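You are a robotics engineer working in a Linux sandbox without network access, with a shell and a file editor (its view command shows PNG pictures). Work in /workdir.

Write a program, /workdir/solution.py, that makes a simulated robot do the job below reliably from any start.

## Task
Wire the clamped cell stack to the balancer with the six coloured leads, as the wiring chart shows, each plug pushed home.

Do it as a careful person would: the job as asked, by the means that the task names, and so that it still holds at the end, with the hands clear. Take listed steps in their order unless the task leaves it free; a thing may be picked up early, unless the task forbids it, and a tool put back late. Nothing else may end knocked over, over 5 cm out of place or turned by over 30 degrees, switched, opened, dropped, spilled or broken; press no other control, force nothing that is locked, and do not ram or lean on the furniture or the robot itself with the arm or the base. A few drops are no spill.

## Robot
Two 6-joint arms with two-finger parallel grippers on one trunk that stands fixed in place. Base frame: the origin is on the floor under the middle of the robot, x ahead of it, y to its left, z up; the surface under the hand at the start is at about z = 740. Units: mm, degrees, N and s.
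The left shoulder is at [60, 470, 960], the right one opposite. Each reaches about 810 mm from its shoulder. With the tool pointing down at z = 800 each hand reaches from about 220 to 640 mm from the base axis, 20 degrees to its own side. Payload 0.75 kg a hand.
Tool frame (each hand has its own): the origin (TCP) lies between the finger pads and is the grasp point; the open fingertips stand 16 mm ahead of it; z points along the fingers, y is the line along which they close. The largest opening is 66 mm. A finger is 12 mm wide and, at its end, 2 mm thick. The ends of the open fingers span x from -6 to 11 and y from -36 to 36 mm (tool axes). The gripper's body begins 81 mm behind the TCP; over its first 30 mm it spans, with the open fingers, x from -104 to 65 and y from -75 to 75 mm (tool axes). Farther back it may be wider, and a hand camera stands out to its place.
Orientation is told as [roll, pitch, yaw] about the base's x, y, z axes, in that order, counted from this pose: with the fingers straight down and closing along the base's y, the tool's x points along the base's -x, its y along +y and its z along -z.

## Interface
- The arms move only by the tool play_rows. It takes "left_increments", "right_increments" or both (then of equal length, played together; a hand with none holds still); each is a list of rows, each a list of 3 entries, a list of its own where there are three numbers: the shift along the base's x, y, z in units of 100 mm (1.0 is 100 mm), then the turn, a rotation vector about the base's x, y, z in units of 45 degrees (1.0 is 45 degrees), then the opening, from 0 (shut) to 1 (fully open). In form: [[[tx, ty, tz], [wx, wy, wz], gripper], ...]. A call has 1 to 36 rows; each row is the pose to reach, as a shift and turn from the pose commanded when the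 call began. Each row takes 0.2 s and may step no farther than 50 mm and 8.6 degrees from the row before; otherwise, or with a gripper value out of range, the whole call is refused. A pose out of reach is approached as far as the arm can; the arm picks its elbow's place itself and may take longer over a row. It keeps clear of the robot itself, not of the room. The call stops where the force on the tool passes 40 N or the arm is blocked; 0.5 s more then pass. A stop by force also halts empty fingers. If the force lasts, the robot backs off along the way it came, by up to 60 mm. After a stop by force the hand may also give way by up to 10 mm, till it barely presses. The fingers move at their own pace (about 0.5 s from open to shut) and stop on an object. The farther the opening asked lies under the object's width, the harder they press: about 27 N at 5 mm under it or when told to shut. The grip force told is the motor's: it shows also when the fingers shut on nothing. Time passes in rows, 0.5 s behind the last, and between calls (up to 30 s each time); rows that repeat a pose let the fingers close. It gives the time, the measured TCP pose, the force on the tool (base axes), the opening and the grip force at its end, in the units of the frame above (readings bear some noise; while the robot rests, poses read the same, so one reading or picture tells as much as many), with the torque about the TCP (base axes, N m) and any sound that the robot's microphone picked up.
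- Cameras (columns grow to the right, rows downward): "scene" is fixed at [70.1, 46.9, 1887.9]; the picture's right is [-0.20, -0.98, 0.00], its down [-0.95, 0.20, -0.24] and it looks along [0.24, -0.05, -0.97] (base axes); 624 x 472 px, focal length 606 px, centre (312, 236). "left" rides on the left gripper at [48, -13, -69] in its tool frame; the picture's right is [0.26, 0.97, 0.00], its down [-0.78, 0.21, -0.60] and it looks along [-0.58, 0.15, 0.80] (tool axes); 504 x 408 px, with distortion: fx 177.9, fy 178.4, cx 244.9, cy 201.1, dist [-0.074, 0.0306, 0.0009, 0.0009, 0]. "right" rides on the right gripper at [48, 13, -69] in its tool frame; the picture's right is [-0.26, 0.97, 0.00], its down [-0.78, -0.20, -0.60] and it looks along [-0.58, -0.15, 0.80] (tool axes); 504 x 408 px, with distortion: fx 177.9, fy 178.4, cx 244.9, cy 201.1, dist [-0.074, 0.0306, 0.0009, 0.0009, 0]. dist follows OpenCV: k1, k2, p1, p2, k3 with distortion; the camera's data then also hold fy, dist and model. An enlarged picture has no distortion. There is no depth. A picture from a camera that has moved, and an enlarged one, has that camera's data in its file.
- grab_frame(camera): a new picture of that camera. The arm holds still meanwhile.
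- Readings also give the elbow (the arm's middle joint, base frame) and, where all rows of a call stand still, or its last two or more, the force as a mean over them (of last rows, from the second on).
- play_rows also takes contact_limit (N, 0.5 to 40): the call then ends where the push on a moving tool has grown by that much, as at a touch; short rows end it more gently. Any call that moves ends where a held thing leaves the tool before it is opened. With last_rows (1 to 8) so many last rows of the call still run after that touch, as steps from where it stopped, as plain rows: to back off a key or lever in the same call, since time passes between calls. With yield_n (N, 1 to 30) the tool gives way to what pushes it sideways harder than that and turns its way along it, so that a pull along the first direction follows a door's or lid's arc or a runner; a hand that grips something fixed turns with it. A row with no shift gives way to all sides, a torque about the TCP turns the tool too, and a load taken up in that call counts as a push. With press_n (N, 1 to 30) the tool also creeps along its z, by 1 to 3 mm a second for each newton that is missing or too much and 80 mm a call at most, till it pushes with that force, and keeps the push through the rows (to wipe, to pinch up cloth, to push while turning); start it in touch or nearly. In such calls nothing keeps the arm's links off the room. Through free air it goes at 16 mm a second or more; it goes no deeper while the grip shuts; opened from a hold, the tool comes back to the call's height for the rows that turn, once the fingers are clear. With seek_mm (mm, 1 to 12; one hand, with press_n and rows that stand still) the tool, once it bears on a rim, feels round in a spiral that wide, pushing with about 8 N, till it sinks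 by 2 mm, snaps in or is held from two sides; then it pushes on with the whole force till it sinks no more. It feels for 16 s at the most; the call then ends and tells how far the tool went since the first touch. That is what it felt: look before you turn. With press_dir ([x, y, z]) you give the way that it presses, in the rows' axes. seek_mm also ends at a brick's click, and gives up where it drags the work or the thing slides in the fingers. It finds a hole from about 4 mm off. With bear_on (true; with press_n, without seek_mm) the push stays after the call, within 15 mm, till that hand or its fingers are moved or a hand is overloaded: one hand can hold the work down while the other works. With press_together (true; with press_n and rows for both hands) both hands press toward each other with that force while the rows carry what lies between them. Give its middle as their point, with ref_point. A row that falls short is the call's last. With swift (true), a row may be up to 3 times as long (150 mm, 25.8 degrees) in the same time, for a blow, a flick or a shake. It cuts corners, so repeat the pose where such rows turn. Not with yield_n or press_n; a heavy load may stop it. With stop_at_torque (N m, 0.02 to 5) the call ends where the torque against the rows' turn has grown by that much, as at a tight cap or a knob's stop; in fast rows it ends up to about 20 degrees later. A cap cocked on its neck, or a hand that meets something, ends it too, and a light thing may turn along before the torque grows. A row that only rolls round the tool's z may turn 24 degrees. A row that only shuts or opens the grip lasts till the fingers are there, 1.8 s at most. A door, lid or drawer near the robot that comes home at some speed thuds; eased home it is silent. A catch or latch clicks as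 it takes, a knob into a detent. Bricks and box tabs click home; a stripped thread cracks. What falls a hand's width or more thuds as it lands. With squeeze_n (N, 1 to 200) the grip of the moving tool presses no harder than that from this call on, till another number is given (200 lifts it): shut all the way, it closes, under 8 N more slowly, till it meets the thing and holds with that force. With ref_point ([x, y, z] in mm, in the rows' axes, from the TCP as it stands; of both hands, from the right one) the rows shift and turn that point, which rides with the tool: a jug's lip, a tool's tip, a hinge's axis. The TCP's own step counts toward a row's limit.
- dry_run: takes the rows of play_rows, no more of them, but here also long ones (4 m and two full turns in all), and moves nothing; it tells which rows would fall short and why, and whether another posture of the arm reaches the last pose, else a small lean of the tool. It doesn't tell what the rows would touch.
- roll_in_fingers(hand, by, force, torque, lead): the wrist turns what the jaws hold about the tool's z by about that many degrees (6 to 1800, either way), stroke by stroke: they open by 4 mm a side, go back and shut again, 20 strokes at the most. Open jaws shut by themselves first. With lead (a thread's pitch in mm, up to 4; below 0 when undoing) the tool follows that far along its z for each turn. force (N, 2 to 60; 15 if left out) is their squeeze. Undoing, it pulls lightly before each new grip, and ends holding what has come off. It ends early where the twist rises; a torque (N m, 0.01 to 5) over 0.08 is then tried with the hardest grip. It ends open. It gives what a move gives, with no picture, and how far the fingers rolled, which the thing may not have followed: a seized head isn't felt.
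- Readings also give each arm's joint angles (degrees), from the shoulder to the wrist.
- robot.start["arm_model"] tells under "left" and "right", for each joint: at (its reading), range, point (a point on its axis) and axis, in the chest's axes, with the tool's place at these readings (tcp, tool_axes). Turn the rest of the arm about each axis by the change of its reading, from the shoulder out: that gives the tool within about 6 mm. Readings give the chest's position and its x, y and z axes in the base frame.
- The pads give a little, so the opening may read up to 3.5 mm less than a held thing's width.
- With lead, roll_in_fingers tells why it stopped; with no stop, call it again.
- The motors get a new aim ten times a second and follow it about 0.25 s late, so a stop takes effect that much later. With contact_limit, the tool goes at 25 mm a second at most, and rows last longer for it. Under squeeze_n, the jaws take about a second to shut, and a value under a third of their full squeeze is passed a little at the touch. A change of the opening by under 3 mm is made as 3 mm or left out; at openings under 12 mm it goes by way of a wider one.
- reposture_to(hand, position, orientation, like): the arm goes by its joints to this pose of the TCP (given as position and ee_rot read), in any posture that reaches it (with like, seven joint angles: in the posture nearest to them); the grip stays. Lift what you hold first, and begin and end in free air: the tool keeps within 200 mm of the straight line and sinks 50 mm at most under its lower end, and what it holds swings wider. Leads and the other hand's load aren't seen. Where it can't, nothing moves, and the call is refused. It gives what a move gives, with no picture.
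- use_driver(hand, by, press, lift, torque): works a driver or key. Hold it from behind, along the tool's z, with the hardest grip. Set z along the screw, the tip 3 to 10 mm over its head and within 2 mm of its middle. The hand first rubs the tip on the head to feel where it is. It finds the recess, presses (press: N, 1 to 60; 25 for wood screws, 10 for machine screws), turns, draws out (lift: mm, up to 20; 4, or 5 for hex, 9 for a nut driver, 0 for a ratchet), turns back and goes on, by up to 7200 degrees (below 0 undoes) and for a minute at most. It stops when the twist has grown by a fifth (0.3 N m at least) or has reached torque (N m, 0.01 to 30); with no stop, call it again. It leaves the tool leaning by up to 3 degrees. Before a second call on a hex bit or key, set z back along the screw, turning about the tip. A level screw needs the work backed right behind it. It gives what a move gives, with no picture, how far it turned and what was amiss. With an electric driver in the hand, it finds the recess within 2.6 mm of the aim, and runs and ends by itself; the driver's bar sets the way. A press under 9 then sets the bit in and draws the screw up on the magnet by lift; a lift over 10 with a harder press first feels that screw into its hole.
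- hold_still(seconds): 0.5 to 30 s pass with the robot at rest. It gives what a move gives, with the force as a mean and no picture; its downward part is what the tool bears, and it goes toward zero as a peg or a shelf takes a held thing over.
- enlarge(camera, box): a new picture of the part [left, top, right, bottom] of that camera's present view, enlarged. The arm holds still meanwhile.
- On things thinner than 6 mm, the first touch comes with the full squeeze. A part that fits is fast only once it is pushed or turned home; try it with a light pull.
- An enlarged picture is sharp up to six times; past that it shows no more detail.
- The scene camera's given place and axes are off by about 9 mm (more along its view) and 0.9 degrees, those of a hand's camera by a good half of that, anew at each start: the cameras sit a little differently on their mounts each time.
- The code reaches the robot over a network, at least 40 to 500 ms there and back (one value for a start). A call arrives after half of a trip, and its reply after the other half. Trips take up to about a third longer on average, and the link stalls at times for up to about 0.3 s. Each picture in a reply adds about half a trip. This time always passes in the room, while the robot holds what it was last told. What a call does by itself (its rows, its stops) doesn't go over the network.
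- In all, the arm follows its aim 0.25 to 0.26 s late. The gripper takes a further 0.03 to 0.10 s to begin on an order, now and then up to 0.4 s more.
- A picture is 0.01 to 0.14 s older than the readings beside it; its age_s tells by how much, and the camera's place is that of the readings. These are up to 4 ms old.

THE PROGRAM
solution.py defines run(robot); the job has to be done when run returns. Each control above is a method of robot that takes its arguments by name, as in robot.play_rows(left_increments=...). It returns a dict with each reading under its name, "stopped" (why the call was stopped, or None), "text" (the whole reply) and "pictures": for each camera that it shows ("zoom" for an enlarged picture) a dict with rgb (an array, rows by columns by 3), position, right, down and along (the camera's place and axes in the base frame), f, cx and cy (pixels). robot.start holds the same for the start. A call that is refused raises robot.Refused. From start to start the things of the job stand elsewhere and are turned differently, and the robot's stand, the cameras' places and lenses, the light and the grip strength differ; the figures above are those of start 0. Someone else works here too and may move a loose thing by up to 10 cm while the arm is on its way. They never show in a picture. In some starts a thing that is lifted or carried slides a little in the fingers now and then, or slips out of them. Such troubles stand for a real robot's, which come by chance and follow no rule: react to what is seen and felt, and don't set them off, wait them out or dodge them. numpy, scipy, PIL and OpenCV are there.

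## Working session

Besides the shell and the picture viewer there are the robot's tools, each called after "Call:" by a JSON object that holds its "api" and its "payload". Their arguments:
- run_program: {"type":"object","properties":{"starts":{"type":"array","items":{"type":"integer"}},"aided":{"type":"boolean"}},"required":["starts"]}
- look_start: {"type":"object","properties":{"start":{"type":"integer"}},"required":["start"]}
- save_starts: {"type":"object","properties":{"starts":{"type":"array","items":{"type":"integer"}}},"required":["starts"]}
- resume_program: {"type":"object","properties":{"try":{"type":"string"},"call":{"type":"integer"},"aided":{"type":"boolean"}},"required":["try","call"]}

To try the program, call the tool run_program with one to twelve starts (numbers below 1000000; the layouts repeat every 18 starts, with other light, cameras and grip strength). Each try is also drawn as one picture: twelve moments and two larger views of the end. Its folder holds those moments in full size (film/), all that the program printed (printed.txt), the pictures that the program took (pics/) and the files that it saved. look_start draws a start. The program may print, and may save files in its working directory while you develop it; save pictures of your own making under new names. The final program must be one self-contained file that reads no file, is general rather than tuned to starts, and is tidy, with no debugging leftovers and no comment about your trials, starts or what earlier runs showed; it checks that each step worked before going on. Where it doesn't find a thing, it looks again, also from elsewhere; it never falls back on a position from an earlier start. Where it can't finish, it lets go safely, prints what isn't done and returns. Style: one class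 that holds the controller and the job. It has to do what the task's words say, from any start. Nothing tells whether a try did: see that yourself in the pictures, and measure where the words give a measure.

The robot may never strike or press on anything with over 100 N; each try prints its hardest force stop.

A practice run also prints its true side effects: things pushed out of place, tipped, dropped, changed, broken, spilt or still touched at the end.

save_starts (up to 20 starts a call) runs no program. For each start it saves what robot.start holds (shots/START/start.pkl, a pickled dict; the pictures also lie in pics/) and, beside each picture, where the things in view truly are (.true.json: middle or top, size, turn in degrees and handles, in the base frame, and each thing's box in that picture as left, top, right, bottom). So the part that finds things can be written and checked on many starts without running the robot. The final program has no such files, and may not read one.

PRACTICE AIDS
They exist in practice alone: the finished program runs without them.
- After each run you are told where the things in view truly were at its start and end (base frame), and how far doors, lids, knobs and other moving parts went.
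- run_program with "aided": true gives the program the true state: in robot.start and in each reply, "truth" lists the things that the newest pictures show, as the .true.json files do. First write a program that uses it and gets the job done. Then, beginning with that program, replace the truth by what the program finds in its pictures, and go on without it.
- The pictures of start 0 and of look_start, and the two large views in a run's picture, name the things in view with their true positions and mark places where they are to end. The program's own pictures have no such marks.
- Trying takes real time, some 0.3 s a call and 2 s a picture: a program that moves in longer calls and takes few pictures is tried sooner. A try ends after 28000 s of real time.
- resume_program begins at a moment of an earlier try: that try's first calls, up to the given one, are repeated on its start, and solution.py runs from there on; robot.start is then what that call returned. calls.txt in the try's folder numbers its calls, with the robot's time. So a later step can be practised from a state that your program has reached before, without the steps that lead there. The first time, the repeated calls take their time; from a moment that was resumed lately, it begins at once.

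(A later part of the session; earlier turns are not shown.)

```bash
cd /workdir; wc -l src/*.py; cat src/a_head.py src/d_base.py
```

```text
   228 src/a_head.py
   128 src/b_disc.py
   192 src/c_plug.py
   373 src/d_base.py
   124 src/dev.py
    54 src/e_find.py
   314 src/f_take.py
   268 src/g_insert.py
   108 src/h_job.py
    12 src/x1.py
     8 src/x10.py
    14 src/x2.py
    23 src/x3.py
    33 src/x4.py
    15 src/x5.py
    37 src/x6.py
    49 src/x7.py
    16 src/x8.py
    23 src/x9.py
  2019 total
"""Wires the cell stack to the balancer with the six coloured leads.

The arms are first calibrated against the two socket panels. Each plug is then found with a hand
camera, taken by its body, set over its socket by sight, pushed home and checked. Plugs that the
inserting arm cannot take are passed over by the other hand or first laid down in a better place.
Lengths are in mm and angles in degrees; poses are 4 x 4 matrices in the base frame.
"""
import itertools
import re
from types import SimpleNamespace

import cv2
import numpy as np
from scipy import ndimage
from scipy.optimize import least_squares
from scipy.spatial.transform import Rotation

X, Y, Z = np.eye(3)
SIDE = {'left': 1.0, 'right': -1.0}
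OTHER = {'left': 'right', 'right': 'left'}

# The wiring chart: lead colour -> (socket on the stack, socket on the balancer), in an order that keeps the way free.
WIRING = {'red': ('B4', '5'), 'blue': ('B3', '4'), 'black': ('B0', '1'),
          'green': ('B2', '3'), 'white': ('T', '6'), 'yellow': ('B1', '2')}

# Socket panels: names row by row from the far left, pitch along x and y, height, outline.
PANELS = {'stack': SimpleNamespace(names=('B1', 'T', 'B3', 'B0', 'B2', 'B4'), pitch=(60, 50), height=122,
                                   low=(-61, -80), high=(57, 80)),
          'balancer': SimpleNamespace(names=('1', '2', '3', '4', '5', '6'), pitch=(50, 45), height=45,
                                      low=(-57, -73), high=(108, 73))}
SOCKETS = {name: (key, np.array([(0.5 - i // 3) * panel.pitch[0], (1 - i % 3) * panel.pitch[1], 0.0]))
           for key, panel in PANELS.items() for i, name in enumerate(panel.names)}
DISC_RADIUS = 10.6
TABLE_HEIGHT = 740.0

# Plug frame: origin in the middle of the body, z along the pin.
PLUG_HALF, PLUG_BEVEL, PLUG_FACE, PLUG_TIP, PLUG_TAIL = 6.5, 2.93, 16.0, 32.0, -28.0
BODY_WIDTH = 12.0
HANG_LENGTH, CABLE_BEND = 486.0, 28.0

# Tints as (log red/green, log blue/green) against the stack's grey top, with the range of their strength.
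TINTS = {'neutral': ((0.02, -0.025), 0, 1.5), 'mat': ((-0.2, 0.135), 0.85, 1.3), 'brass': ((0.07, -0.32), 0.65, 1.5),
         'green': ((-0.6, -0.44), 0.55, 2), 'blue': ((-0.33, 0.5), 0.72, 2), 'red': ((0.8, 0.02), 0.5, 2),
         'yellow': ((0.15, -0.95), 0.75, 2)}

JOINT_RANGE = np.array([[-175, 175], [-104, 70], [20, 178], [-175, 175], [12, 126], [-175, 175]], float)
FULL_OPENING = 66.0
WRIST_LENGTH = 199.7
HOVER, OVER_CABLES = 60.0, 260.0
TETHERED_SPEED = 8.0
TIME_LIMIT, HARD_STOP = 3300.0, 70.0
STILL = (np.zeros(3), np.zeros(3))

# The hand as spheres (x, y, z, radius) in the tool frame; a finger's y counts from its pad.
FINGER = np.array([[x, y, z, r] for xs, y, z, r in (
    ((-1, 6.5), 1, 16, 1.5), ((-3.5, 7.5), 3.5, 8, 2.5), ((-6, 8), 6, -3, 4.5), ((-9, 8), 10.5, -17, 7.5),
    ((-13, 9), 14.5, -33, 10), ((-18, 17), 17, -49, 11.5), ((-10, 10), 17, -66, 13)) for x in xs])
PALM = np.array([[x, y, -85, 16] for x in (-8, 7) for y in range(-63, 64, 21)]
                + [[x, y, z, 9] for x, z in ((-107, -115), (-102, -102), (-69, -117), (-74, -130)) for y in (-15, 15)]
                + [[-88, 0, -116, 20], [-50, 0, -122, 16], [-10, 0, -115, 34], [0, 0, -150, 36], [0, 0, -190, 38],
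                   [55, -16, -81, 14], [32, -8, -86, 8]])


def socket_of(colour, hand):
    """The left hand serves the stack and the right hand the balancer."""
    return WIRING[colour][hand == 'right']


def unit(v):
    return np.asarray(v, float) / np.linalg.norm(v)


def rigid(rotation=np.eye(3), origin=(0, 0, 0)):
    pose = np.eye(4)
    pose[:3, :3], pose[:3, 3] = rotation, origin
    return pose


def shift(v):
    return rigid(origin=v)


def spin(axis, angle):
    """Turn about the x (0), y (1) or z (2) axis."""
    c, s = np.cos(np.radians(angle)), np.sin(np.radians(angle))
    i, j = (axis + 1) % 3, (axis + 2) % 3
    pose = np.eye(4)
    pose[i, i], pose[i, j], pose[j, i], pose[j, j] = c, -s, s, c
    return pose


def nudge(v):
    """Pose from a rotation vector and a shift."""
    return rigid(cv2.Rodrigues(np.radians(np.array(v[:3], float)))[0], v[3:6])


def turn_between(a, b):
    """Rotation vector, in base axes, that takes pose a to pose b."""
    return Rotation.from_matrix(b[:3, :3] @ a[:3, :3].T).as_rotvec(degrees=True)


def apart(a, b):
    return np.linalg.norm(a[:3, 3] - b[:3, 3])


def inverse(pose):
    return rigid(pose[:3, :3].T, -pose[:3, :3].T @ pose[:3, 3])


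def apply(pose, points):
    return np.asarray(points, float) @ pose[:3, :3].T + pose[:3, 3]


def frame(z, x, origin):
    """Pose with its z along z and its x as near to x as can be."""
    z = unit(z)
    y = unit(np.cross(z, x))
    return rigid(np.c_[np.cross(y, z), y, z], origin)


def heading(angle):
    return np.array([np.cos(np.radians(angle)), np.sin(np.radians(angle)), 0.0])


def bearing(v):
    return np.degrees(np.arctan2(v[1], v[0]))


def shoulder(hand):
    return np.array([60.0, 470.0 * SIDE[hand], 960.0])


def arm_chain(hand, q):
    """Elbow, wrist and tool pose at these joint angles."""
    s = SIDE[hand]
    upper = shift(shoulder(hand)) @ spin(2, -s * q[0]) @ spin(1, q[1])
    elbow = upper @ shift((60, 0, 300)) @ spin(1, q[2])
    wrist = elbow @ shift((0, 0, 300)) @ spin(2, -s * q[3]) @ spin(1, q[4]) @ spin(2, -s * q[5])
    return elbow[:3, 3], wrist[:3, 3], wrist @ shift(WRIST_LENGTH * Z)


def forward(hand, q):
    return arm_chain(hand, q)[2]


def backward(hand, pose):
    """Joint angles for a tool pose, or None where it is out of reach."""
    s = SIDE[hand]
    w = apply(pose, -WRIST_LENGTH * Z) - shoulder(hand)
    upper, skew = np.hypot(60, 300), np.arctan2(60, 300)
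    c = (w @ w - upper ** 2 - 300 ** 2) / (2 * upper * 300)
    if abs(c) > 1:
        return None
    bend = np.arccos(c)
    lift = np.arctan2(np.hypot(w[0], w[1]), w[2]) - np.arctan2(300 * np.sin(bend), upper + 300 * np.cos(bend))
    m = inverse(spin(2, bearing(w)) @ spin(1, np.degrees(lift + bend))) @ pose
    return np.degrees([-s * np.arctan2(w[1], w[0]), lift - skew, bend + skew, -s * np.arctan2(m[1, 2], m[0, 2]),
                       np.arccos(np.clip(m[2, 2], -1, 1)), -s * np.arctan2(m[2, 1], -m[2, 0])])


def joint_margin(q):
    return -np.inf if q is None else np.minimum(q - JOINT_RANGE[:, 0], JOINT_RANGE[:, 1] - q).min()


def hand_spheres(hand, opening):
    finger = FINGER + [0, opening / 2, 0, 0]
    return np.vstack([finger, finger * [1, -1, 1, 1], PALM * [1, SIDE[hand], 1, 1]])


def arm_spheres(hand, q, opening):
    """Centres and radii of the spheres that cover hand and forearm."""
    elbow, wrist, pose = arm_chain(hand, q)
    spheres = hand_spheres(hand, opening)
    forearm = wrist + np.linspace(0.13, 1, 7)[:, None] * (elbow - wrist)
    return np.vstack([apply(pose, spheres[:, :3]), forearm]), np.r_[spheres[:, 3], np.full(7, 40.0)]


def spheres_distance(a, b):
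    return (np.linalg.norm(a[0][:, None] - b[0], axis=-1) - a[1][:, None] - b[1]).min()


def box_distance(points, low, high):
    d = np.maximum(np.subtract(low, points), np.subtract(points, high))
    return np.linalg.norm(np.maximum(d, 0), axis=-1) + np.minimum(d.max(-1), 0)


def segment_distance(points, a, b):
    along = np.clip((points - a) @ (b - a) / max((b - a) @ (b - a), 1e-9), 0, 1)
    return np.linalg.norm(points - a - along[..., None] * (b - a), axis=-1)


def camera_mount(hand):
    s = SIDE[hand]
    return frame((-0.5769, 0.1532 * s, 0.8023), (0.2565 * s, 0.9665, 0), (47.9, -12.8 * s, -69.1))


def grip_pose(lean, station, sink, facing=1):
    """Tool pose in the frame of a plug whose x is up.

    The fingers point down and lean toward the pin (facing 1) or the cable (-1); their lowest corner is at that
    station along the plug and sink below its axis.
    """
    c, s = np.cos(np.radians(lean)), np.sin(np.radians(lean))
    pose = frame(s * facing * Z - c * X, s * X + c * facing * Z, station * Z - sink * X)
    return pose @ shift((2 if lean >= 0 else -7.5, 0, -17.5))


def hanging_cable(plug):
    """Points along a lead that hangs from a plug in that pose; the last is the middle of its far plug."""
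    tail = -plug[:3, 2]
    outward = tail * [1, 1, 0] / max(np.hypot(*tail[:2]), 1e-6)
    first = np.arccos(np.clip(-tail[2], -0.999, 1)) / 2
    lengths = np.r_[np.arange(10, 130, 15), HANG_LENGTH]
    angles = 2 * np.arctan(np.tan(first / 2) * np.exp(-lengths / CABLE_BEND))
    out, up = 2 * CABLE_BEND * (np.sin(first) - np.sin(angles)), 2 * CABLE_BEND * (np.cos(angles) - np.cos(first)) - lengths
    return apply(plug, PLUG_TAIL * Z) + out[:, None] * outward + up[:, None] * Z


def cable_gap(hand, tool, cable):
    """Least gap between a cable, given as a chain of points, and the body of the hand."""
    spheres = PALM * [1, SIDE[hand], 1, 1]
    centres = apply(tool, spheres[:, :3])
    return min((segment_distance(centres, a, b) - spheres[:, 3]).min() for a, b in zip(cable, cable[1:]))


AIR_GRIP = grip_pose(42, -1, 10)


class Wirer:
    """Drives the two arms and does the wiring job."""

    def __init__(self, robot):
        self.robot = robot
        self.reading = robot.start
        self.lens = {hand: robot.start['pictures'][hand] for hand in SIDE}
        self.opening = {hand: FULL_OPENING for hand in SIDE}
        self.offsets = {hand: np.zeros(6) for hand in SIDE}
        self.mount = {hand: camera_mount(hand) for hand in SIDE}
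        self.grey = {}
        self.panel = {}
        self.table = TABLE_HEIGHT
        self.lying = {colour: [] for colour in WIRING}
        self.plugged = {}
        self.misses = []
        self.misjudged = {(hand, colour): np.zeros(3) for hand in SIDE for colour in WIRING}
        self.tried = {name: [] for name in SOCKETS}
        self.snapped = False
        self.felt_nothing = False
        self.held = {hand: None for hand in SIDE}

    # ---- state ----

    def read_joints(self, hand):
        """Joint angles as the motors tell them, for the tool pose that they report."""
        told = np.delete(np.array(self.reading[hand + '_joint angles'], float), 2)
        turn = Rotation.from_euler('xyz', self.reading[hand + '_ee_rot'], degrees=True).as_matrix()
        q = backward(hand, rigid(turn @ np.diag([-1.0, 1, -1]), self.reading[hand + '_position']))
        return q if q is not None and np.abs(q - told).max() < 3 else told

    def joints(self, hand):
        return self.read_joints(hand) + self.offsets[hand]

    def tool(self, hand):
        return forward(hand, self.joints(hand))

    def check_time(self):
        if self.reading['time_s'] - self.robot.start['time_s'] > TIME_LIMIT:
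            raise RuntimeError('the job takes too long')

    def socket(self, name):
        panel, point = SOCKETS[name]
        return apply(self.panel[panel], point)

    def clearance(self, hand, q, opening, loose=(), load=None):
        """Least gap between the arm and the room; the fingertips may come down to the table."""
        centres, radii = arm_spheres(hand, q, opening)
        if load:
            centres = np.vstack([centres, apply(forward(hand, q) @ load.pose, [PLUG_TAIL * Z, PLUG_TIP * Z])])
            radii = np.r_[radii, 8, 8]
        gaps = [centres[:, 2] - self.table + 12 * (radii < 8), box_distance(centres, (-300, -700, 0), (165, 700, 845))]
        for key, pose in self.panel.items():
            panel = PANELS[key]
            gaps.append(box_distance(apply(inverse(pose), centres), (*panel.low, -200), (*panel.high, 0))
                        + 4 * (radii < 8))
        if 'stack' in self.panel:
            local = apply(inverse(self.panel['stack']), centres)
            gaps += [box_distance(local, (215, -340, -200), (600, 250, 230)), 300 - local[:, 0],
                     box_distance(local, (-60, 530, -200), (600, 900, 0))]
        for name in self.plugged:
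            foot = self.socket(name)
            gaps.append(np.minimum(segment_distance(centres, foot, foot + 26 * Z) - 8,
                                   segment_distance(centres, foot, foot + 46 * Z) - 3))
        for plug in loose:
            gaps.append(segment_distance(centres, *apply(plug, [-12 * Z, 12 * Z])) - PLUG_HALF + 6 * (radii < 5))
        return (np.min(gaps, axis=0) - radii).min()

    # ---- motion ----

    def play(self, moves, **options):
        """Plays rows of (shift in mm, turn in degrees) for one hand or both; tells whether they ran to their end."""
        for hand, rows in moves.items():
            grip = float(np.clip(self.opening[hand] / FULL_OPENING, 0, 1))
            options[hand + '_increments'] = [[[float(v) / 100 for v in step], [float(v) / 45 for v in turn], grip]
                                             for step, turn in rows]
        self.reading = self.robot.play_rows(**options)
        self.snapped |= 'snap' in self.reading['text']
        if any(float(force) > HARD_STOP for force in re.findall(r'(\d[\d.]*) N', self.reading['stopped'] or '')):
            raise RuntimeError('an arm is caught on something')
        return not self.reading['stopped']

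    def follow(self, paths, speed):
        """Moves each of these hands through a dense list of joint angles that begins where its arm is."""
        progress = {}
        for hand, path in paths.items():
            poses = [forward(hand, q - self.offsets[hand]) for q in path]
            costs = [max(apart(a, b) / speed, np.linalg.norm(turn_between(a, b)) / min(speed / 2, 7), np.abs(r - q).max() / 9, 1e-6)
                     for a, b, q, r in zip(poses, poses[1:], path, path[1:])]
            progress[hand] = np.r_[0, np.cumsum(costs)]
        count, poses = int(np.ceil(max((marks[-1] for marks in progress.values()), default=0))), {}
        for hand, path in paths.items():
            marks = np.linspace(0, progress[hand][-1], count + 1)
            poses[hand] = [forward(hand, q - self.offsets[hand]) for q in
                           np.array([np.interp(marks, progress[hand], column) for column in np.transpose(path)]).T]
        for first in range(0, count, 24):
            if not self.play({hand: [(pose[:3, 3] - way[first][:3, 3], turn_between(way[first], pose))
                                     for pose in way[first + 1:first + 25]] for hand, way in poses.items()}):
                return False
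        return True

    def stretch(self, hand, a, b):
        """Joint angles from a to b: the wrist turns evenly while the fingers keep to a straight line."""
        start, end = forward(hand, a)[:3, 3], forward(hand, b)[:3, 3]
        count = int(max(np.linalg.norm(end - start) / 15, np.abs(b - a).max() / 6)) + 1
        path = []
        for share in np.linspace(0, 1, count + 1)[1:]:
            q = a + share * (b - a)
            pose = forward(hand, q)
            miss = start + share * (end - start) - pose[:3, 3]
            slopes = np.array([forward(hand, q + step)[:3, 3] - pose[:3, 3] for step in np.eye(6)[:3]]).T
            q[:3] += np.linalg.solve(slopes.T @ slopes + 0.3 * np.eye(3), slopes.T @ miss)
            path.append(q)
        return path

    def path_through(self, hand, keys):
        path = [self.joints(hand)]
        for q in keys:
            path += self.stretch(hand, path[-1], q)
        return path

    def raised(self, hand, q, height):
        """Joint angles with the fingers at least that high, the wrist as it is."""
        goal = forward(hand, q)[:3, 3]
        goal[2] = max(goal[2], height)
        fit = least_squares(lambda v: np.r_[forward(hand, np.r_[v, q[3:]])[:3, 3] - goal, 0.05 * (v - q[:3])],
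                            np.clip(q[:3], JOINT_RANGE[:3, 0] + 6, JOINT_RANGE[:3, 1] - 6),
                            bounds=(JOINT_RANGE[:3, 0] + 5, JOINT_RANGE[:3, 1] - 5))
        return np.r_[fit.x, q[3:]]

    def path_clearance(self, hand, path):
        """Least gap along a path, where it is tighter than at its ends."""
        opening = max(self.reading[hand + '_opening'], self.opening[hand])
        other = arm_spheres(OTHER[hand], self.joints(OTHER[hand]), self.reading[OTHER[hand] + '_opening'])
        gaps = np.array([min(self.clearance(hand, q, opening, load=self.held[hand]),
                             spheres_distance(arm_spheres(hand, q, opening), other)) for q in path])
        steps = np.arange(len(path))
        allowed = np.minimum(np.minimum(gaps[0] - 2 + 3 * steps, gaps[-1] - 2 + 3 * steps[::-1]), 25)
        return min((gaps - allowed).min(), min(joint_margin(q) for q in path[1:]) + 6)

    def travel(self, hand, goal, speed=40):
        """Goes to these joint angles, over the top of whatever is in the way; tells whether the hand got there."""
        if goal is None:
            return False
        careful = self.plugged and apart(self.tool(hand), forward(hand, goal)) > 50
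        for heights in ((OVER_CABLES, 320) if careful else (0, 80, 140, 200, OVER_CABLES, 320), (OVER_CABLES, 320)):
            here, best = self.joints(hand), None
            for height in heights:
                path = self.path_through(hand, [self.raised(hand, q, self.table + height) for q in (here, goal) if height] + [goal])
                gap = self.path_clearance(hand, path)
                if best is None or gap > best[0]:
                    best = gap, path
                if gap >= 0:
                    break
            if self.follow({hand: best[1]}, speed):
                return True
            if self.held[hand]:
                self.step(hand, 30 * Z)
            else:
                self.back_out(hand)
        return False

    def back_out(self, hand):
        """Draws the empty hand up, too gently to pull a plug, and turns its fingers down so that cables slide off."""
        for attempt in range(8):
            pose, turn = self.tool(hand), np.zeros(3)
            rise = self.table + OVER_CABLES - pose[2, 3]
            if rise < 10 and attempt > 1:
                return
            if attempt:
                top = pose[:3, 3] + max(rise + 25, 25) * Z
                down, outward = 0.7 * (attempt > 3) * heading(100 * attempt) - Z, heading(bearing(top - shoulder(hand)))
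                goals = [frame(down + lean * outward, pose[:3, 0], top) for lean in (0, 0.2, 0.4, 0.7, 1)]
                turn = turn_between(pose, next((goal for goal in goals if joint_margin(backward(hand, goal)) > 8), pose))
            count = int(max(min(rise / 3.2, 24), np.linalg.norm(turn) / 5, 2))
            self.play({hand: [(np.zeros(3), turn * k / count) for k in range(1, count + 1)]}, press_n=4, press_dir=[0, 0, 1])

    def step(self, hand, by, turn=(0, 0, 0), speed=10, **options):
        """A short straight move of the commanded pose."""
        count = int(max(np.linalg.norm(by) / speed, np.linalg.norm(turn) / 4)) + 1
        return self.play({hand: [(np.multiply(by, k / count), np.multiply(turn, k / count))
                                 for k in range(1, count + 1)]}, **options)

    def settle(self, hand, goal, tolerance):
        """Takes out what the soft joints left of the way to a pose; tells whether the hand is near it."""
        pose = self.tool(hand)
        miss, turn = goal[:3, 3] - pose[:3, 3], turn_between(pose, goal)
        if np.linalg.norm(miss) > 60 or np.linalg.norm(turn) > 30:
            return False
        return (np.linalg.norm(miss) < tolerance and np.linalg.norm(turn) < tolerance / 2) or self.step(hand, miss, turn)

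    def go(self, hand, pose, tolerance=4, speed=40):
        """Travels to a tool pose and settles there; tells whether the hand got there."""
        return self.travel(hand, backward(hand, pose), speed) and self.settle(hand, pose, tolerance)

    def approach(self, hand, point, goal, axis, stages, tolerance):
        """Brings a point of the hand along an axis to each of these distances from the goal.

        The arm only advances and the wrist corrects sideways, so that the big joints never reverse in their play.
        """
        for count, distance in enumerate(list(stages) + [stages[-1]] * 6):
            pose = self.tool(hand)
            error = goal - apply(pose, point)
            ahead = error @ axis - distance
            miss = error - (error @ axis) * axis
            if count >= len(stages) and np.linalg.norm(miss) < tolerance and ahead < 1:
                return True
            wrist = apply(pose, -WRIST_LENGTH * Z)
            lever = apply(pose, point) - wrist
            slide = miss - axis * (miss @ lever) / (axis @ lever)
            turn = np.cross(lever, slide) / (lever @ lever)
            advance = axis * max(ahead - slide @ axis, 0) if ahead > 0.7 else 0
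            if not self.step(hand, advance + np.cross(turn, pose[:3, 3] - wrist), np.degrees(turn), speed=8):
                return False
        return True

    def wait(self, seconds):
        self.reading = self.robot.hold_still(seconds=seconds)

    def set_opening(self, hand, opening):
        self.opening[hand] = opening
        self.play({hand: [STILL] * 2})

    def park(self, hand):
        pose = frame(-Z, -X, (290, 440 * SIDE[hand], self.table + 290))
        if np.linalg.norm(self.tool(hand)[:3, 3] - pose[:3, 3]) > 40:
            self.travel(hand, backward(hand, pose))

    # ---- looking ----

    def look(self, hand, target, zoom):
        """An enlarged picture around a point, with the camera's calibrated pose."""
        lens = self.lens[hand]
        size = np.array(lens['rgb'].shape[1::-1])
        p = apply(inverse(self.tool(hand) @ self.mount[hand]), target)
        ray = p[:2] / max(p[2], 1)
        bend = 1 + np.polyval([lens['dist'][1], lens['dist'][0], 0], ray @ ray) if 'dist' in lens else 1
        half = size / 2 / zoom
        middle = np.clip(ray * bend * lens['f'] + [lens['cx'], lens['cy']], half, size - half)
        box = [float(v) for v in np.r_[middle - half, middle + half]]
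        picture = self.robot.enlarge(camera=hand, box=box)['pictures']['zoom']
        view = SimpleNamespace(hand=hand, q=self.read_joints(hand), image=np.float32(picture['rgb']), focal=picture['f'],
                               centre=np.array([picture['cx'], picture['cy']]) - 0.5)
        view.free = finger_mask(view, self.mount[hand], self.reading[hand + '_opening'])
        self.place_camera(view)
        if hand in self.grey:
            tint_maps(view, self.grey[hand])
        return view

    def place_camera(self, view):
        view.tool = forward(view.hand, view.q + self.offsets[view.hand])
        view.camera = view.tool @ self.mount[view.hand]
        view.to_camera = inverse(view.camera)

    def viewpoint(self, hand, target, direction, distance, roll, sight=(-0.16, 0, 1)):
        """Tool pose whose camera sees the target from that direction, along the tool's line of sight."""
        camera = frame(-np.asarray(direction), heading(180 + roll), target + distance * unit(direction))
        return camera @ inverse(frame(sight, X, self.mount[hand][:3, 3]))

    def look_from_above(self, hand, target, distance, zoom, lean=np.zeros(3)):
        """Brings the camera over a point, as nearly from above as the arm allows, and looks; None if it cannot."""
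        inward = unit((shoulder(hand) - target) * [1, 1, 0])
        here, options = self.joints(hand), []
        for tilt, roll in itertools.product((0, 0.2, 0.4, 0.7, 1.0), (0, -30, 30, -60, 60, -90, 90)):
            q = backward(hand, self.viewpoint(hand, target, Z + lean + tilt * inward, distance, roll))
            if joint_margin(q) > 8 and self.clearance(hand, q, 0) > 25:
                low = max(self.table + OVER_CABLES - 30 - forward(hand, q)[2, 3], 0) * bool(self.plugged)
                options.append((100 * tilt + abs(roll) / 3 + np.abs(q - here).max() / 10 + low, q))
        if not options:
            return None
        self.opening[hand] = 0
        self.travel(hand, min(options, key=lambda option: option[0])[1])
        return self.look(hand, target, zoom)

    # ---- calibration ----

    def find_panels(self):
        """First sight of the stack and the balancer; gives the views that showed them."""
        views = []
        for key, middle in (('balancer', (440, -190)), ('stack', (440, 10))):
            for dx, dy, lean in ((0, 0, 0), (0, -70, 0), (0, 70, 0), (0, 0, -0.3), (60, -100, -0.3), (-60, 100, 0.2)):
                guess = shift((middle[0] + dx, middle[1] + dy, self.table + PANELS[key].height))
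                view = self.look_from_above('right', guess[:3, 3], 350, 1.8, lean * X)
                found = view and find_panel(view, key, guess, 130)
                if found and len(found[1]) >= 5:
                    self.panel[key] = shift((*found[0][:2, 3], guess[2, 3]))
                    views.append(view)
                    break
            else:
                raise RuntimeError('the %s was not found' % key)
        return views

    def calibration_poses(self, hand, target, count, random):
        """Varied arm postures that show the target, in a short order."""
        poses = []
        while len(poses) < count:
            pose = self.viewpoint(hand, target, Z + np.r_[random.uniform(-0.9, 0.9, 2), 0], random.uniform(170, 320),
                                  random.uniform(-90, 90) - 30 * SIDE[hand], (-0.2, random.uniform(-0.5, 0.5), 1))
            q = backward(hand, pose)
            if joint_margin(q) > 10 and self.clearance(hand, q, 0) > 55:
                poses.append(q)
        order = [self.joints(hand)]
        while poses:
            order.append(poses.pop(int(np.argmin([np.abs(q - order[-1]).max() for q in poses]))))
        return order[1:]

    def adjust(self, sightings):
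        """Fits joint offsets, camera mounts and panel poses to all the discs seen."""
        spread = np.r_[np.tile([1, 0.5, 0.5, 2.5, 2, 4, 0.35, 0.35, 0.35, 4, 4, 8], 2), np.tile([100, 100, 5, 5], 2)]
        anchors = [np.r_[self.panel[key][:2, 3], TABLE_HEIGHT + PANELS[key].height] for key in PANELS]

        def install(v):
            for hand, part in zip(SIDE, v[:24].reshape(2, 12)):
                self.offsets[hand], self.mount[hand] = part[:6], camera_mount(hand) @ nudge(part[6:])
            for key, anchor, part in zip(PANELS, anchors, v[24:].reshape(2, 4)):
                self.panel[key] = shift(anchor + part[:3]) @ spin(2, part[3])

        def residual(v):
            install(v)
            errors = [v / spread]
            for view, key, points, pixels, weights in sightings:
                self.place_camera(view)
                errors.append(weights @ (project(view, apply(self.panel[key], points)) - pixels).ravel())
            return np.concatenate(errors)

        install(least_squares(residual, np.zeros(32), x_scale=spread, loss='soft_l1', f_scale=3, max_nfev=12).x)
        self.table = np.mean([self.panel[key][2, 3] - PANELS[key].height for key in PANELS])

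    def sight_panels(self, view, span):
        """What a view tells of the panels, weighted by the unsteadiness of the arm's readings."""
        self.place_camera(view)
        sightings = []
        for key, pose in self.panel.items():
            found = visible(view, project(view, pose[:3, 3])) and find_panel(view, key, pose, span)
            if not found or (span > 20 and len(found[1]) < 5):
                continue
            seen = apply(view.to_camera @ found[0], found[1])
            jitter = np.array([(project(view, apply(view.camera @ nudge(step), seen))
                                - project(view, apply(view.camera, seen))).ravel()
                               for step in np.diag([0.1] * 3 + [0.35] * 3)]).T
            weights = np.linalg.inv(np.linalg.cholesky(jitter @ jitter.T + 0.01 * np.eye(len(jitter))))
            sightings.append((view, key, found[1], found[2], weights))
        return sightings

    def calibrate(self):
        """Learns where the hands and their cameras truly are, from views of the socket panels."""
        self.park('left')
        views, random = self.find_panels(), np.random.default_rng(0)
        sightings = [s for view in views for s in self.sight_panels(view, 30)]
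        for hand, targets in (('right', ('balancer', 'stack')), ('left', ('stack', 'stack'))):
            self.opening[hand], good = 0, 0
            for target in targets * 3:
                for q in self.calibration_poses(hand, self.panel[target][:3, 3], 7, random):
                    self.travel(hand, q)
                    views.append(self.look(hand, self.panel[target][:3, 3], 2.2))
                    new = self.sight_panels(views[-1], 60 if good < 4 else 20)
                    sightings += new
                    good += bool(new)
                    if new and good in (1, 2, 4, 7):
                        self.adjust(sightings)
                if good >= 11:
                    break
            if good < 7:
                raise RuntimeError('the %s camera could not be calibrated' % hand)
            self.park(hand)
        self.adjust(sightings)
        sightings = [s for view in views for s in self.sight_panels(view, 10)]
        self.adjust(sightings)
        top = apply(self.panel['stack'], [[(x, y, 0) for x in range(-40, 40, 4)] for y in range(-60, 60, 4)])
        for hand in SIDE:
            self.grey[hand] = np.median([np.median(sample(view.image, project(view, top)), (0, 1))
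                                         for view, key, *_ in sightings if (view.hand, key) == (hand, 'stack')], 0)
```

```bash
cd /workdir; cat src/f_take.py
```

```text
    # ---- taking a plug ----

    def reach_cost(self, hand, poses, opening, loose=()):
        """How awkward these tool poses are for the arm; infinite where it cannot or must not take them."""
        cost = 0
        for pose in poses:
            q = backward(hand, pose)
            margin = joint_margin(q)
            gap = self.clearance(hand, q, opening, loose) if margin > 3 else 0
            if gap < 1.5:
                return np.inf
            cost = max(cost, 40 / margin + 12 / gap)
        return cost

    def grasp_cost(self, hand, plug, grip, opening):
        """Cost of a grasp on the table, by the arm's posture and by what lies in the fingers' way."""
        pose = plug.pose @ grip
        others = [other.pose for plugs in self.lying.values() for other in plugs if other is not plug]
        cost = self.reach_cost(hand, (pose, pose @ shift(-HOVER * Z)), opening, others)
        for height, weight in ((3, 2.0), (11, 0.4)):
            x, y, z = apply(inverse(pose), plug.litter.reshape(-1, 3) + height * Z).T
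            back = np.maximum(17.5 - z, 0)
            cost += weight * np.sum((z < 19) & (np.abs(y) < opening / 2 + 4) & (x > -4 - 0.4 * back) & (x < 9.5 + 0.2 * back))
        return cost + sum(10 + 30 * (np.linalg.norm(turn_between(pose, missed)) < 12)
                          for missed in self.misses if apart(pose, missed) < 20)

    def ways(self, colour):
        """All ways to set about a plug on the table, the cheapest first.

        A grip that cannot insert costs more. The last resort is to straddle the pin, so as to make room.
        """
        ways = []
        for hand in SIDE:
            grips = [(abs(station) / 2 + 44 - lean, grip_pose(lean, station, 4))
                     for lean, station in itertools.product((44, 40), (0, 3, -4))]
            grips = [(cost + self.insertion(hand, socket_of(colour, hand), inverse(grip))[0], grip) for cost, grip in grips]
            grips += [(45 + abs(station) / 2, grip_pose(lean, station - 3 * facing, 4.5, facing))
                      for lean, station, facing in itertools.product((0, -25, 25, 40), (0, -8, 8), (1, -1))]
            ways += [SimpleNamespace(hand=hand, cost=cost + 24 / (opening - 16), grip=grip, opening=opening)
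                     for (cost, grip), opening in itertools.product(grips, (28, 22, 19))]
            ways += [SimpleNamespace(hand=hand, cost=68 + lean / 5, grip=grip_pose(-lean * facing, 31, 4.5, facing), opening=9)
                     for lean, facing in itertools.product((1, 25), (1, -1))]
        return sorted(ways, key=lambda way: way.cost)

    def plan(self, plugs, ways, limit=np.inf):
        """The cheapest of these ways for one of these plugs, or None."""
        best = None
        for way, plug in itertools.product(ways, plugs):
            if way.cost >= limit:
                break
            cost = way.cost + self.grasp_cost(way.hand, plug, way.grip, way.opening)
            if cost < limit:
                best, limit = SimpleNamespace(**{**vars(way), 'cost': cost, 'plug': plug}), cost
        return best

    def aim(self, plan, ways):
        """Hovers over the planned plug and plans anew from close by; None if that plan no longer holds."""
        hand, colour = plan.hand, plan.plug.colour
        self.park(OTHER[hand])
        for _ in range(3):
            hover, known = plan.plug.pose @ plan.grip @ shift(-HOVER * Z), plan.plug
            self.opening[hand] = plan.opening
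            if not self.go(hand, hover):
                break
            self.note_plugs(self.look(hand, apply(known.pose, 4 * Z), 2), known.pose[:3, 3], 130)
            self.lying[colour] = [plug for plug in self.lying[colour] if plug is not known]
            near = [plug for plug in self.lying[colour] if apart(plug.pose, known.pose) < 12]
            plan = self.plan(near[:1], [way for way in ways if way.hand == hand])
            if plan is None:
                break
            wanted = plan.plug.pose @ plan.grip @ shift(-HOVER * Z)
            if apart(hover, wanted) < 22 and np.linalg.norm(turn_between(hover, wanted)) < 15:
                return plan
        self.misses.append(hover @ shift(HOVER * Z))
        return None

    def descend(self, hand, pose):
        """Goes from hovering to a grasp pose; tells whether the way was free."""
        return (self.settle(hand, pose @ shift(-(HOVER - 12) * Z), 2)
                and self.approach(hand, 14 * Z, apply(pose, 14 * Z), pose[:3, 2], (24, 12, 5, 0), 1.0))

    def make_room(self, hand, pose):
        """Opens the fingers wide around a plug's pin, so that they push aside what lies against the plug."""
        if self.descend(hand, pose):
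            self.set_opening(hand, 56)
        self.step(hand, -HOVER * pose[:3, 2], speed=15)

    def close_on(self, hand, pose, spare):
        """Shuts the fingers at a grasp pose; tells whether they met a plug's body and at most spare besides."""
        if self.descend(hand, pose):
            opening = self.opening[hand]
            self.set_opening(hand, 0)
            self.felt_nothing = self.reading[hand + '_opening'] < BODY_WIDTH / 2
            if -1.6 < self.reading[hand + '_opening'] - BODY_WIDTH < 1.6 + spare:
                return True
            self.set_opening(hand, opening)
        self.step(hand, -HOVER * pose[:3, 2], speed=15)
        return False

    def grasp(self, hand, colour, plug, grip, spare=0):
        """Takes hold of a plug that is in that pose; tells whether the hand has it."""
        if self.close_on(hand, plug @ grip, spare):
            self.held[hand] = SimpleNamespace(colour=colour, pose=inverse(grip))
            self.held[hand].pose[[0, 2], 3] = (inverse(self.tool(hand)) @ plug)[[0, 2], 3]
        return self.holds(hand)

    def pick(self, plan):
        """Takes the plug from the table and lifts it; tells whether the hand has it."""
        hand, plug = plan.hand, plan.plug
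        self.opening[hand] = plan.opening
        self.misses.append(plug.pose @ plan.grip)
        if plan.opening < BODY_WIDTH:
            self.make_room(hand, plug.pose @ plan.grip)
            self.lying[plug.colour] = []
        elif self.grasp(hand, plug.colour, plug.pose, plan.grip):
            self.lying[plug.colour] = []
            self.step(hand, 70 * Z, speed=12)
            self.check_hold(hand)
        return self.holds(hand)

    def holds(self, hand):
        """Whether the fingers still have some part of the lead between them."""
        if self.reading[hand + '_opening'] < 1:
            self.held[hand] = None
        return self.held[hand] is not None

    def check_hold(self, hand, view=None):
        """Sees how the plug sits in the fingers now; tells whether that could be made out."""
        load = self.held[hand]
        if self.holds(hand):
            view = view or self.look(hand, apply(self.tool(hand) @ load.pose, 12 * Z), 3)
            for reach in (0.4, 1, 2.5):
                fit = fit_plug(view, load.colour, view.tool @ load.pose, (1.2, 6, 1, 4, 0.7, 4), reach)
                if fit.pin > 0.55 and fit.match > 0.45 and fit.body * fit.match > 0.23:
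                    load.pose = inverse(view.tool) @ fit.pose
                    return True
        return False

    def let_go(self, hand, opening, distance=HOVER):
        """Opens the fingers and draws them back."""
        self.held[hand] = None
        self.set_opening(hand, opening)
        self.step(hand, -distance * self.tool(hand)[:3, 2], speed=12)

    # ---- taking the plug that hangs from the other hand ----

    def hoist_postures(self, hand, end):
        """Ways to hold a lead up so that its far plug hangs at that point, as (cost, joint angles), the best first.

        An upright plug is tipped with its tail toward the other arm, where its cable already is.
        """
        load, here, options = self.held[hand], self.joints(hand), []
        outward, upright = bearing(end - shoulder(hand)), (self.tool(hand) @ load.pose)[2, 2] < -0.8
        for yaw, pitch, roll in itertools.product(range(-45, 46, 15), (-0.9, -0.5, -0.2, 0.1, 0.4), range(-120, 121, 20)):
            pose = frame(heading(outward + yaw) + pitch * Z, -Z, (0, 0, 0)) @ spin(2, roll)
            plug = pose @ load.pose
            if -0.8 < plug[2, 2] < 0.3:
                cable = hanging_cable(plug)
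                q = backward(hand, shift(end - cable[-1]) @ pose)
                if joint_margin(q) > 4 and cable_gap(hand, pose, cable) > 10:
                    wrong_way = 20 * upright * max(0.6 - plug[1, 2] * SIDE[hand], 0)
                    options.append((60 / joint_margin(q) + 3 * abs(plug[2, 2]) + np.abs(q - here).max() / 40 + wrong_way, q))
        return sorted(options, key=lambda option: option[0])

    def hoist_path(self, hand, postures, through=()):
        """Path to the best of these postures on which the hanging cable keeps off the hand."""
        paths = []
        for cost, q in postures[:12]:
            path = self.path_through(hand, [*through, q])
            poses = [forward(hand, q) for q in path[3::2]]
            gaps = [cable_gap(hand, pose, hanging_cable(pose @ self.held[hand].pose)) for pose in poses]
            rises = [-(pose @ self.held[hand].pose)[2, 2] for pose in [self.tool(hand)] + poses]
            paths.append((cost - min(gaps + [0]) + 50 * max(max(rises) - max(rises[0], 0.8), 0), path))
        return min(paths, key=lambda option: option[0], default=(0, [self.joints(hand)]))[1]

    def level_posture(self, hand, point):
        """Cost and joint angles that hold the plug at a point, its cable rising clear of the hand."""
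        options = [(np.inf, None)]
        for rise, yaw in itertools.product((90, 70, 50, 30, 10), range(-60, 61, 15)):
            ahead, c, s = heading(bearing(point - shoulder(hand)) + yaw), np.cos(np.radians(rise)), np.sin(np.radians(rise))
            pose = frame(-c * ahead - s * Z, c * Z - s * ahead, point) @ inverse(self.held[hand].pose)
            cost = self.reach_cost(hand, [pose], 45)
            if cost < np.inf:
                cost += (90 - rise) / 20 + abs(yaw) / 30 + np.abs(backward(hand, pose) - self.joints(hand)).max() / 60
                options.append((cost, backward(hand, pose)))
        return min(options, key=lambda option: option[0])

    def catch_pose(self, hand, plug, avoid=()):
        """Cost and pose, with x toward the hand, of a hanging plug as that hand had best take it."""
        options, tail = [(np.inf, None)], apply(plug, PLUG_TAIL * Z)
        for yaw in range(-75, 76, 15):
            pose = frame(plug[:3, 2], heading(bearing(shoulder(hand) - plug[:3, 3]) + yaw), plug[:3, 3])
            grasp = pose @ AIR_GRIP
            cost = self.reach_cost(hand, [grasp @ shift(-d * Z) for d in (-5, HOVER + 20)], 45)
            if cost < np.inf:
                cost += max(2 - cable_gap(hand, grasp, [tail, tail + 400 * Z]), 0) / 1.5 + abs(yaw) / 40
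                cost += 6 * abs((pose[:3, 0] @ plug[:3, 0]) * (pose[:3, 0] @ plug[:3, 1]))
                cost += sum(60 * max(other[:3, 0] @ pose[:3, 0] - 0.6, 0) for other in avoid)
                options.append((cost + np.linalg.norm(turn_between(self.tool(hand), grasp)) / 15, pose))
        return min(options, key=lambda option: option[0])

    def meeting_point(self, holder):
        """Where a lead's end can hang for the other hand to take, with the holder's postures for it."""
        options = []
        for side, height in itertools.product(range(-50, 151, 50), (250, 280)):
            end = np.array([self.panel['stack'][0, 3] - 95, side * SIDE[holder], self.table + height])
            postures = self.hoist_postures(holder, end)
            if postures:
                options.append((postures[0][0] + self.catch_pose(OTHER[holder], frame(-Z, X, end))[0] - height / 30, end, postures))
        return min(options, key=lambda option: option[0], default=(0, end, []))[1:]

    def hoist(self, hand, over):
        """Lifts the held lead clear of the table, over that point; tells whether the hand still has it."""
        for height in (200, 170, 130, 80):
            postures = self.hoist_postures(hand, np.r_[over[:2], self.table + height])
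            if postures:
                self.follow({hand: self.hoist_path(hand, postures, [self.raised(hand, self.joints(hand), self.table + 220)])}, 25)
                break
        return self.holds(hand)

    def offer(self, hand):
        """Holds the hanging lead where the other hand can take its end."""
        self.park(OTHER[hand])
        self.follow({hand: self.hoist_path(hand, self.meeting_point(hand)[1])}, 20)

    def spot_hanging(self, hand, sides):
        """Looks for the hanging plug from a new side, with the lead first lifted for a picture of the background."""
        holder = OTHER[hand]
        load, low = self.held[holder], self.joints(holder)
        guess = frame(-Z, X, hanging_cable(self.tool(holder) @ load.pose)[-1])
        side = self.catch_pose(hand, guess, sides)[1]
        if side is None:
            return None
        sides.append(side)
        self.follow({holder: self.path_through(holder, [self.raised(holder, low, self.tool(holder)[2, 3] + 80)])}, 20)
        self.opening[hand] = 45
        self.travel(hand, backward(hand, side @ AIR_GRIP @ shift(-(HOVER + 60) * Z)))
        self.wait(1)
        background = self.look(hand, guess[:3, 3], 1.8)
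        self.follow({holder: self.path_through(holder, [low])}, 10)
        self.wait(2)
        view = self.look(hand, guess[:3, 3], 1.8)
        drop_background(view, background)
        return find_hanging_plug(view, load.colour, guess, 110)

    def take_hanging(self, hand, plug):
        """Closes in on a hanging plug that was seen in that pose and takes it; tells whether the hand has it well.

        Where the plug comes to sit in the fingers tells how its distance was misjudged, for the next grasp.
        """
        colour, missed = self.held[OTHER[hand]].colour, []
        error = self.misjudged[hand, colour]
        for _ in range(8):
            goal = None if plug is None else self.catch_pose(hand, plug, missed[-1:])[1]
            if goal is None or not self.holds(OTHER[hand]):
                break
            goal = goal @ shift(error)
            hover = goal @ AIR_GRIP @ shift(-HOVER * Z)
            if apart(hover, self.tool(hand)) > 14 or np.linalg.norm(turn_between(hover, self.tool(hand))) > 8:
                self.go(hand, hover, 8)
            elif self.grasp(hand, colour, goal, AIR_GRIP):
                seen = self.check_hold(hand)
                if seen:
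                    error[:] = np.clip(error + (AIR_GRIP @ self.held[hand].pose)[:3, 3] * [0.6, 0, 0.6], -10, 10)
                if (seen and self.well_held(hand)) or not self.holds(OTHER[hand]):
                    return True
                self.let_go(hand, 45)
                self.wait(3)
            else:
                missed.append(goal)
            plug = find_hanging_plug(self.look(hand, plug[:3, 3], 2.4), colour, plug, 50)
        return False

    def face_cable(self, hand):
        """Draws back with the caught plug's tail tipped away from the hand, so that the cable cannot get round it."""
        load, back = self.held[hand], unit(self.tool(hand)[:3, 2] * [-1, -1, 0])
        middle = apply(self.tool(hand), load.pose[:3, 3]) + 30 * Z
        for distance, lean in itertools.product((80, 40, 0), (0.35, 0.2, 0)):
            pose = frame(lean * back - Z, back, middle + distance * back) @ inverse(load.pose)
            if self.reach_cost(hand, [pose], 45) < np.inf:
                self.follow({hand: self.path_through(hand, [backward(hand, pose)])}, TETHERED_SPEED)
                break

    def catch(self, hand):
        """Takes the plug that hangs from the other hand; tells whether this hand has it."""
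        sides = []
        for _ in range(4):
            self.check_time()
            if self.holds(OTHER[hand]) and self.take_hanging(hand, self.spot_hanging(hand, sides)):
                self.face_cable(hand)
                return True
        return False

    def lay_down(self, hand):
        """Lays the held lead on the hand's side of the table, or before the panels if its other end is plugged in."""
        self.park(OTHER[hand])
        load, options = self.held[hand], []
        tethered = self.loose_count(load.colour) < 2
        places = itertools.product((-150,), (40, 100)) if tethered else itertools.product((-60, 0), (290, 360, 430))
        others = [plug.pose for plugs in self.lying.values() for plug in plugs]
        for (x, y), azimuth, roll in itertools.product(places, range(120, 241, 20), range(0, 360, 90)):
            place = self.panel['stack'][:3, 3] * [1, 1, 0] + (x, y * SIDE[hand] - 100, self.table + PLUG_HALF + 8)
            pose = frame(heading(azimuth), Z, place) @ spin(2, roll) @ inverse(load.pose)
            cost = self.reach_cost(hand, (pose, shift(HOVER * Z) @ pose), 28, others) + abs(azimuth - 180) / 20
            options.append((cost + sum(max(90 - apart(pose, other), 0) / 10 for other in others), pose))
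        cost, pose = min(options, key=lambda option: option[0])
        if not tethered:
            self.hoist(hand, pose[:3, 3] + 100 * X)
        if cost < np.inf and self.go(hand, shift(HOVER * Z) @ pose, speed=TETHERED_SPEED if tethered else 20):
            self.step(hand, -HOVER * Z, contact_limit=10)
        self.let_go(hand, 28)
        self.back_out(hand)
        self.park(hand)
```

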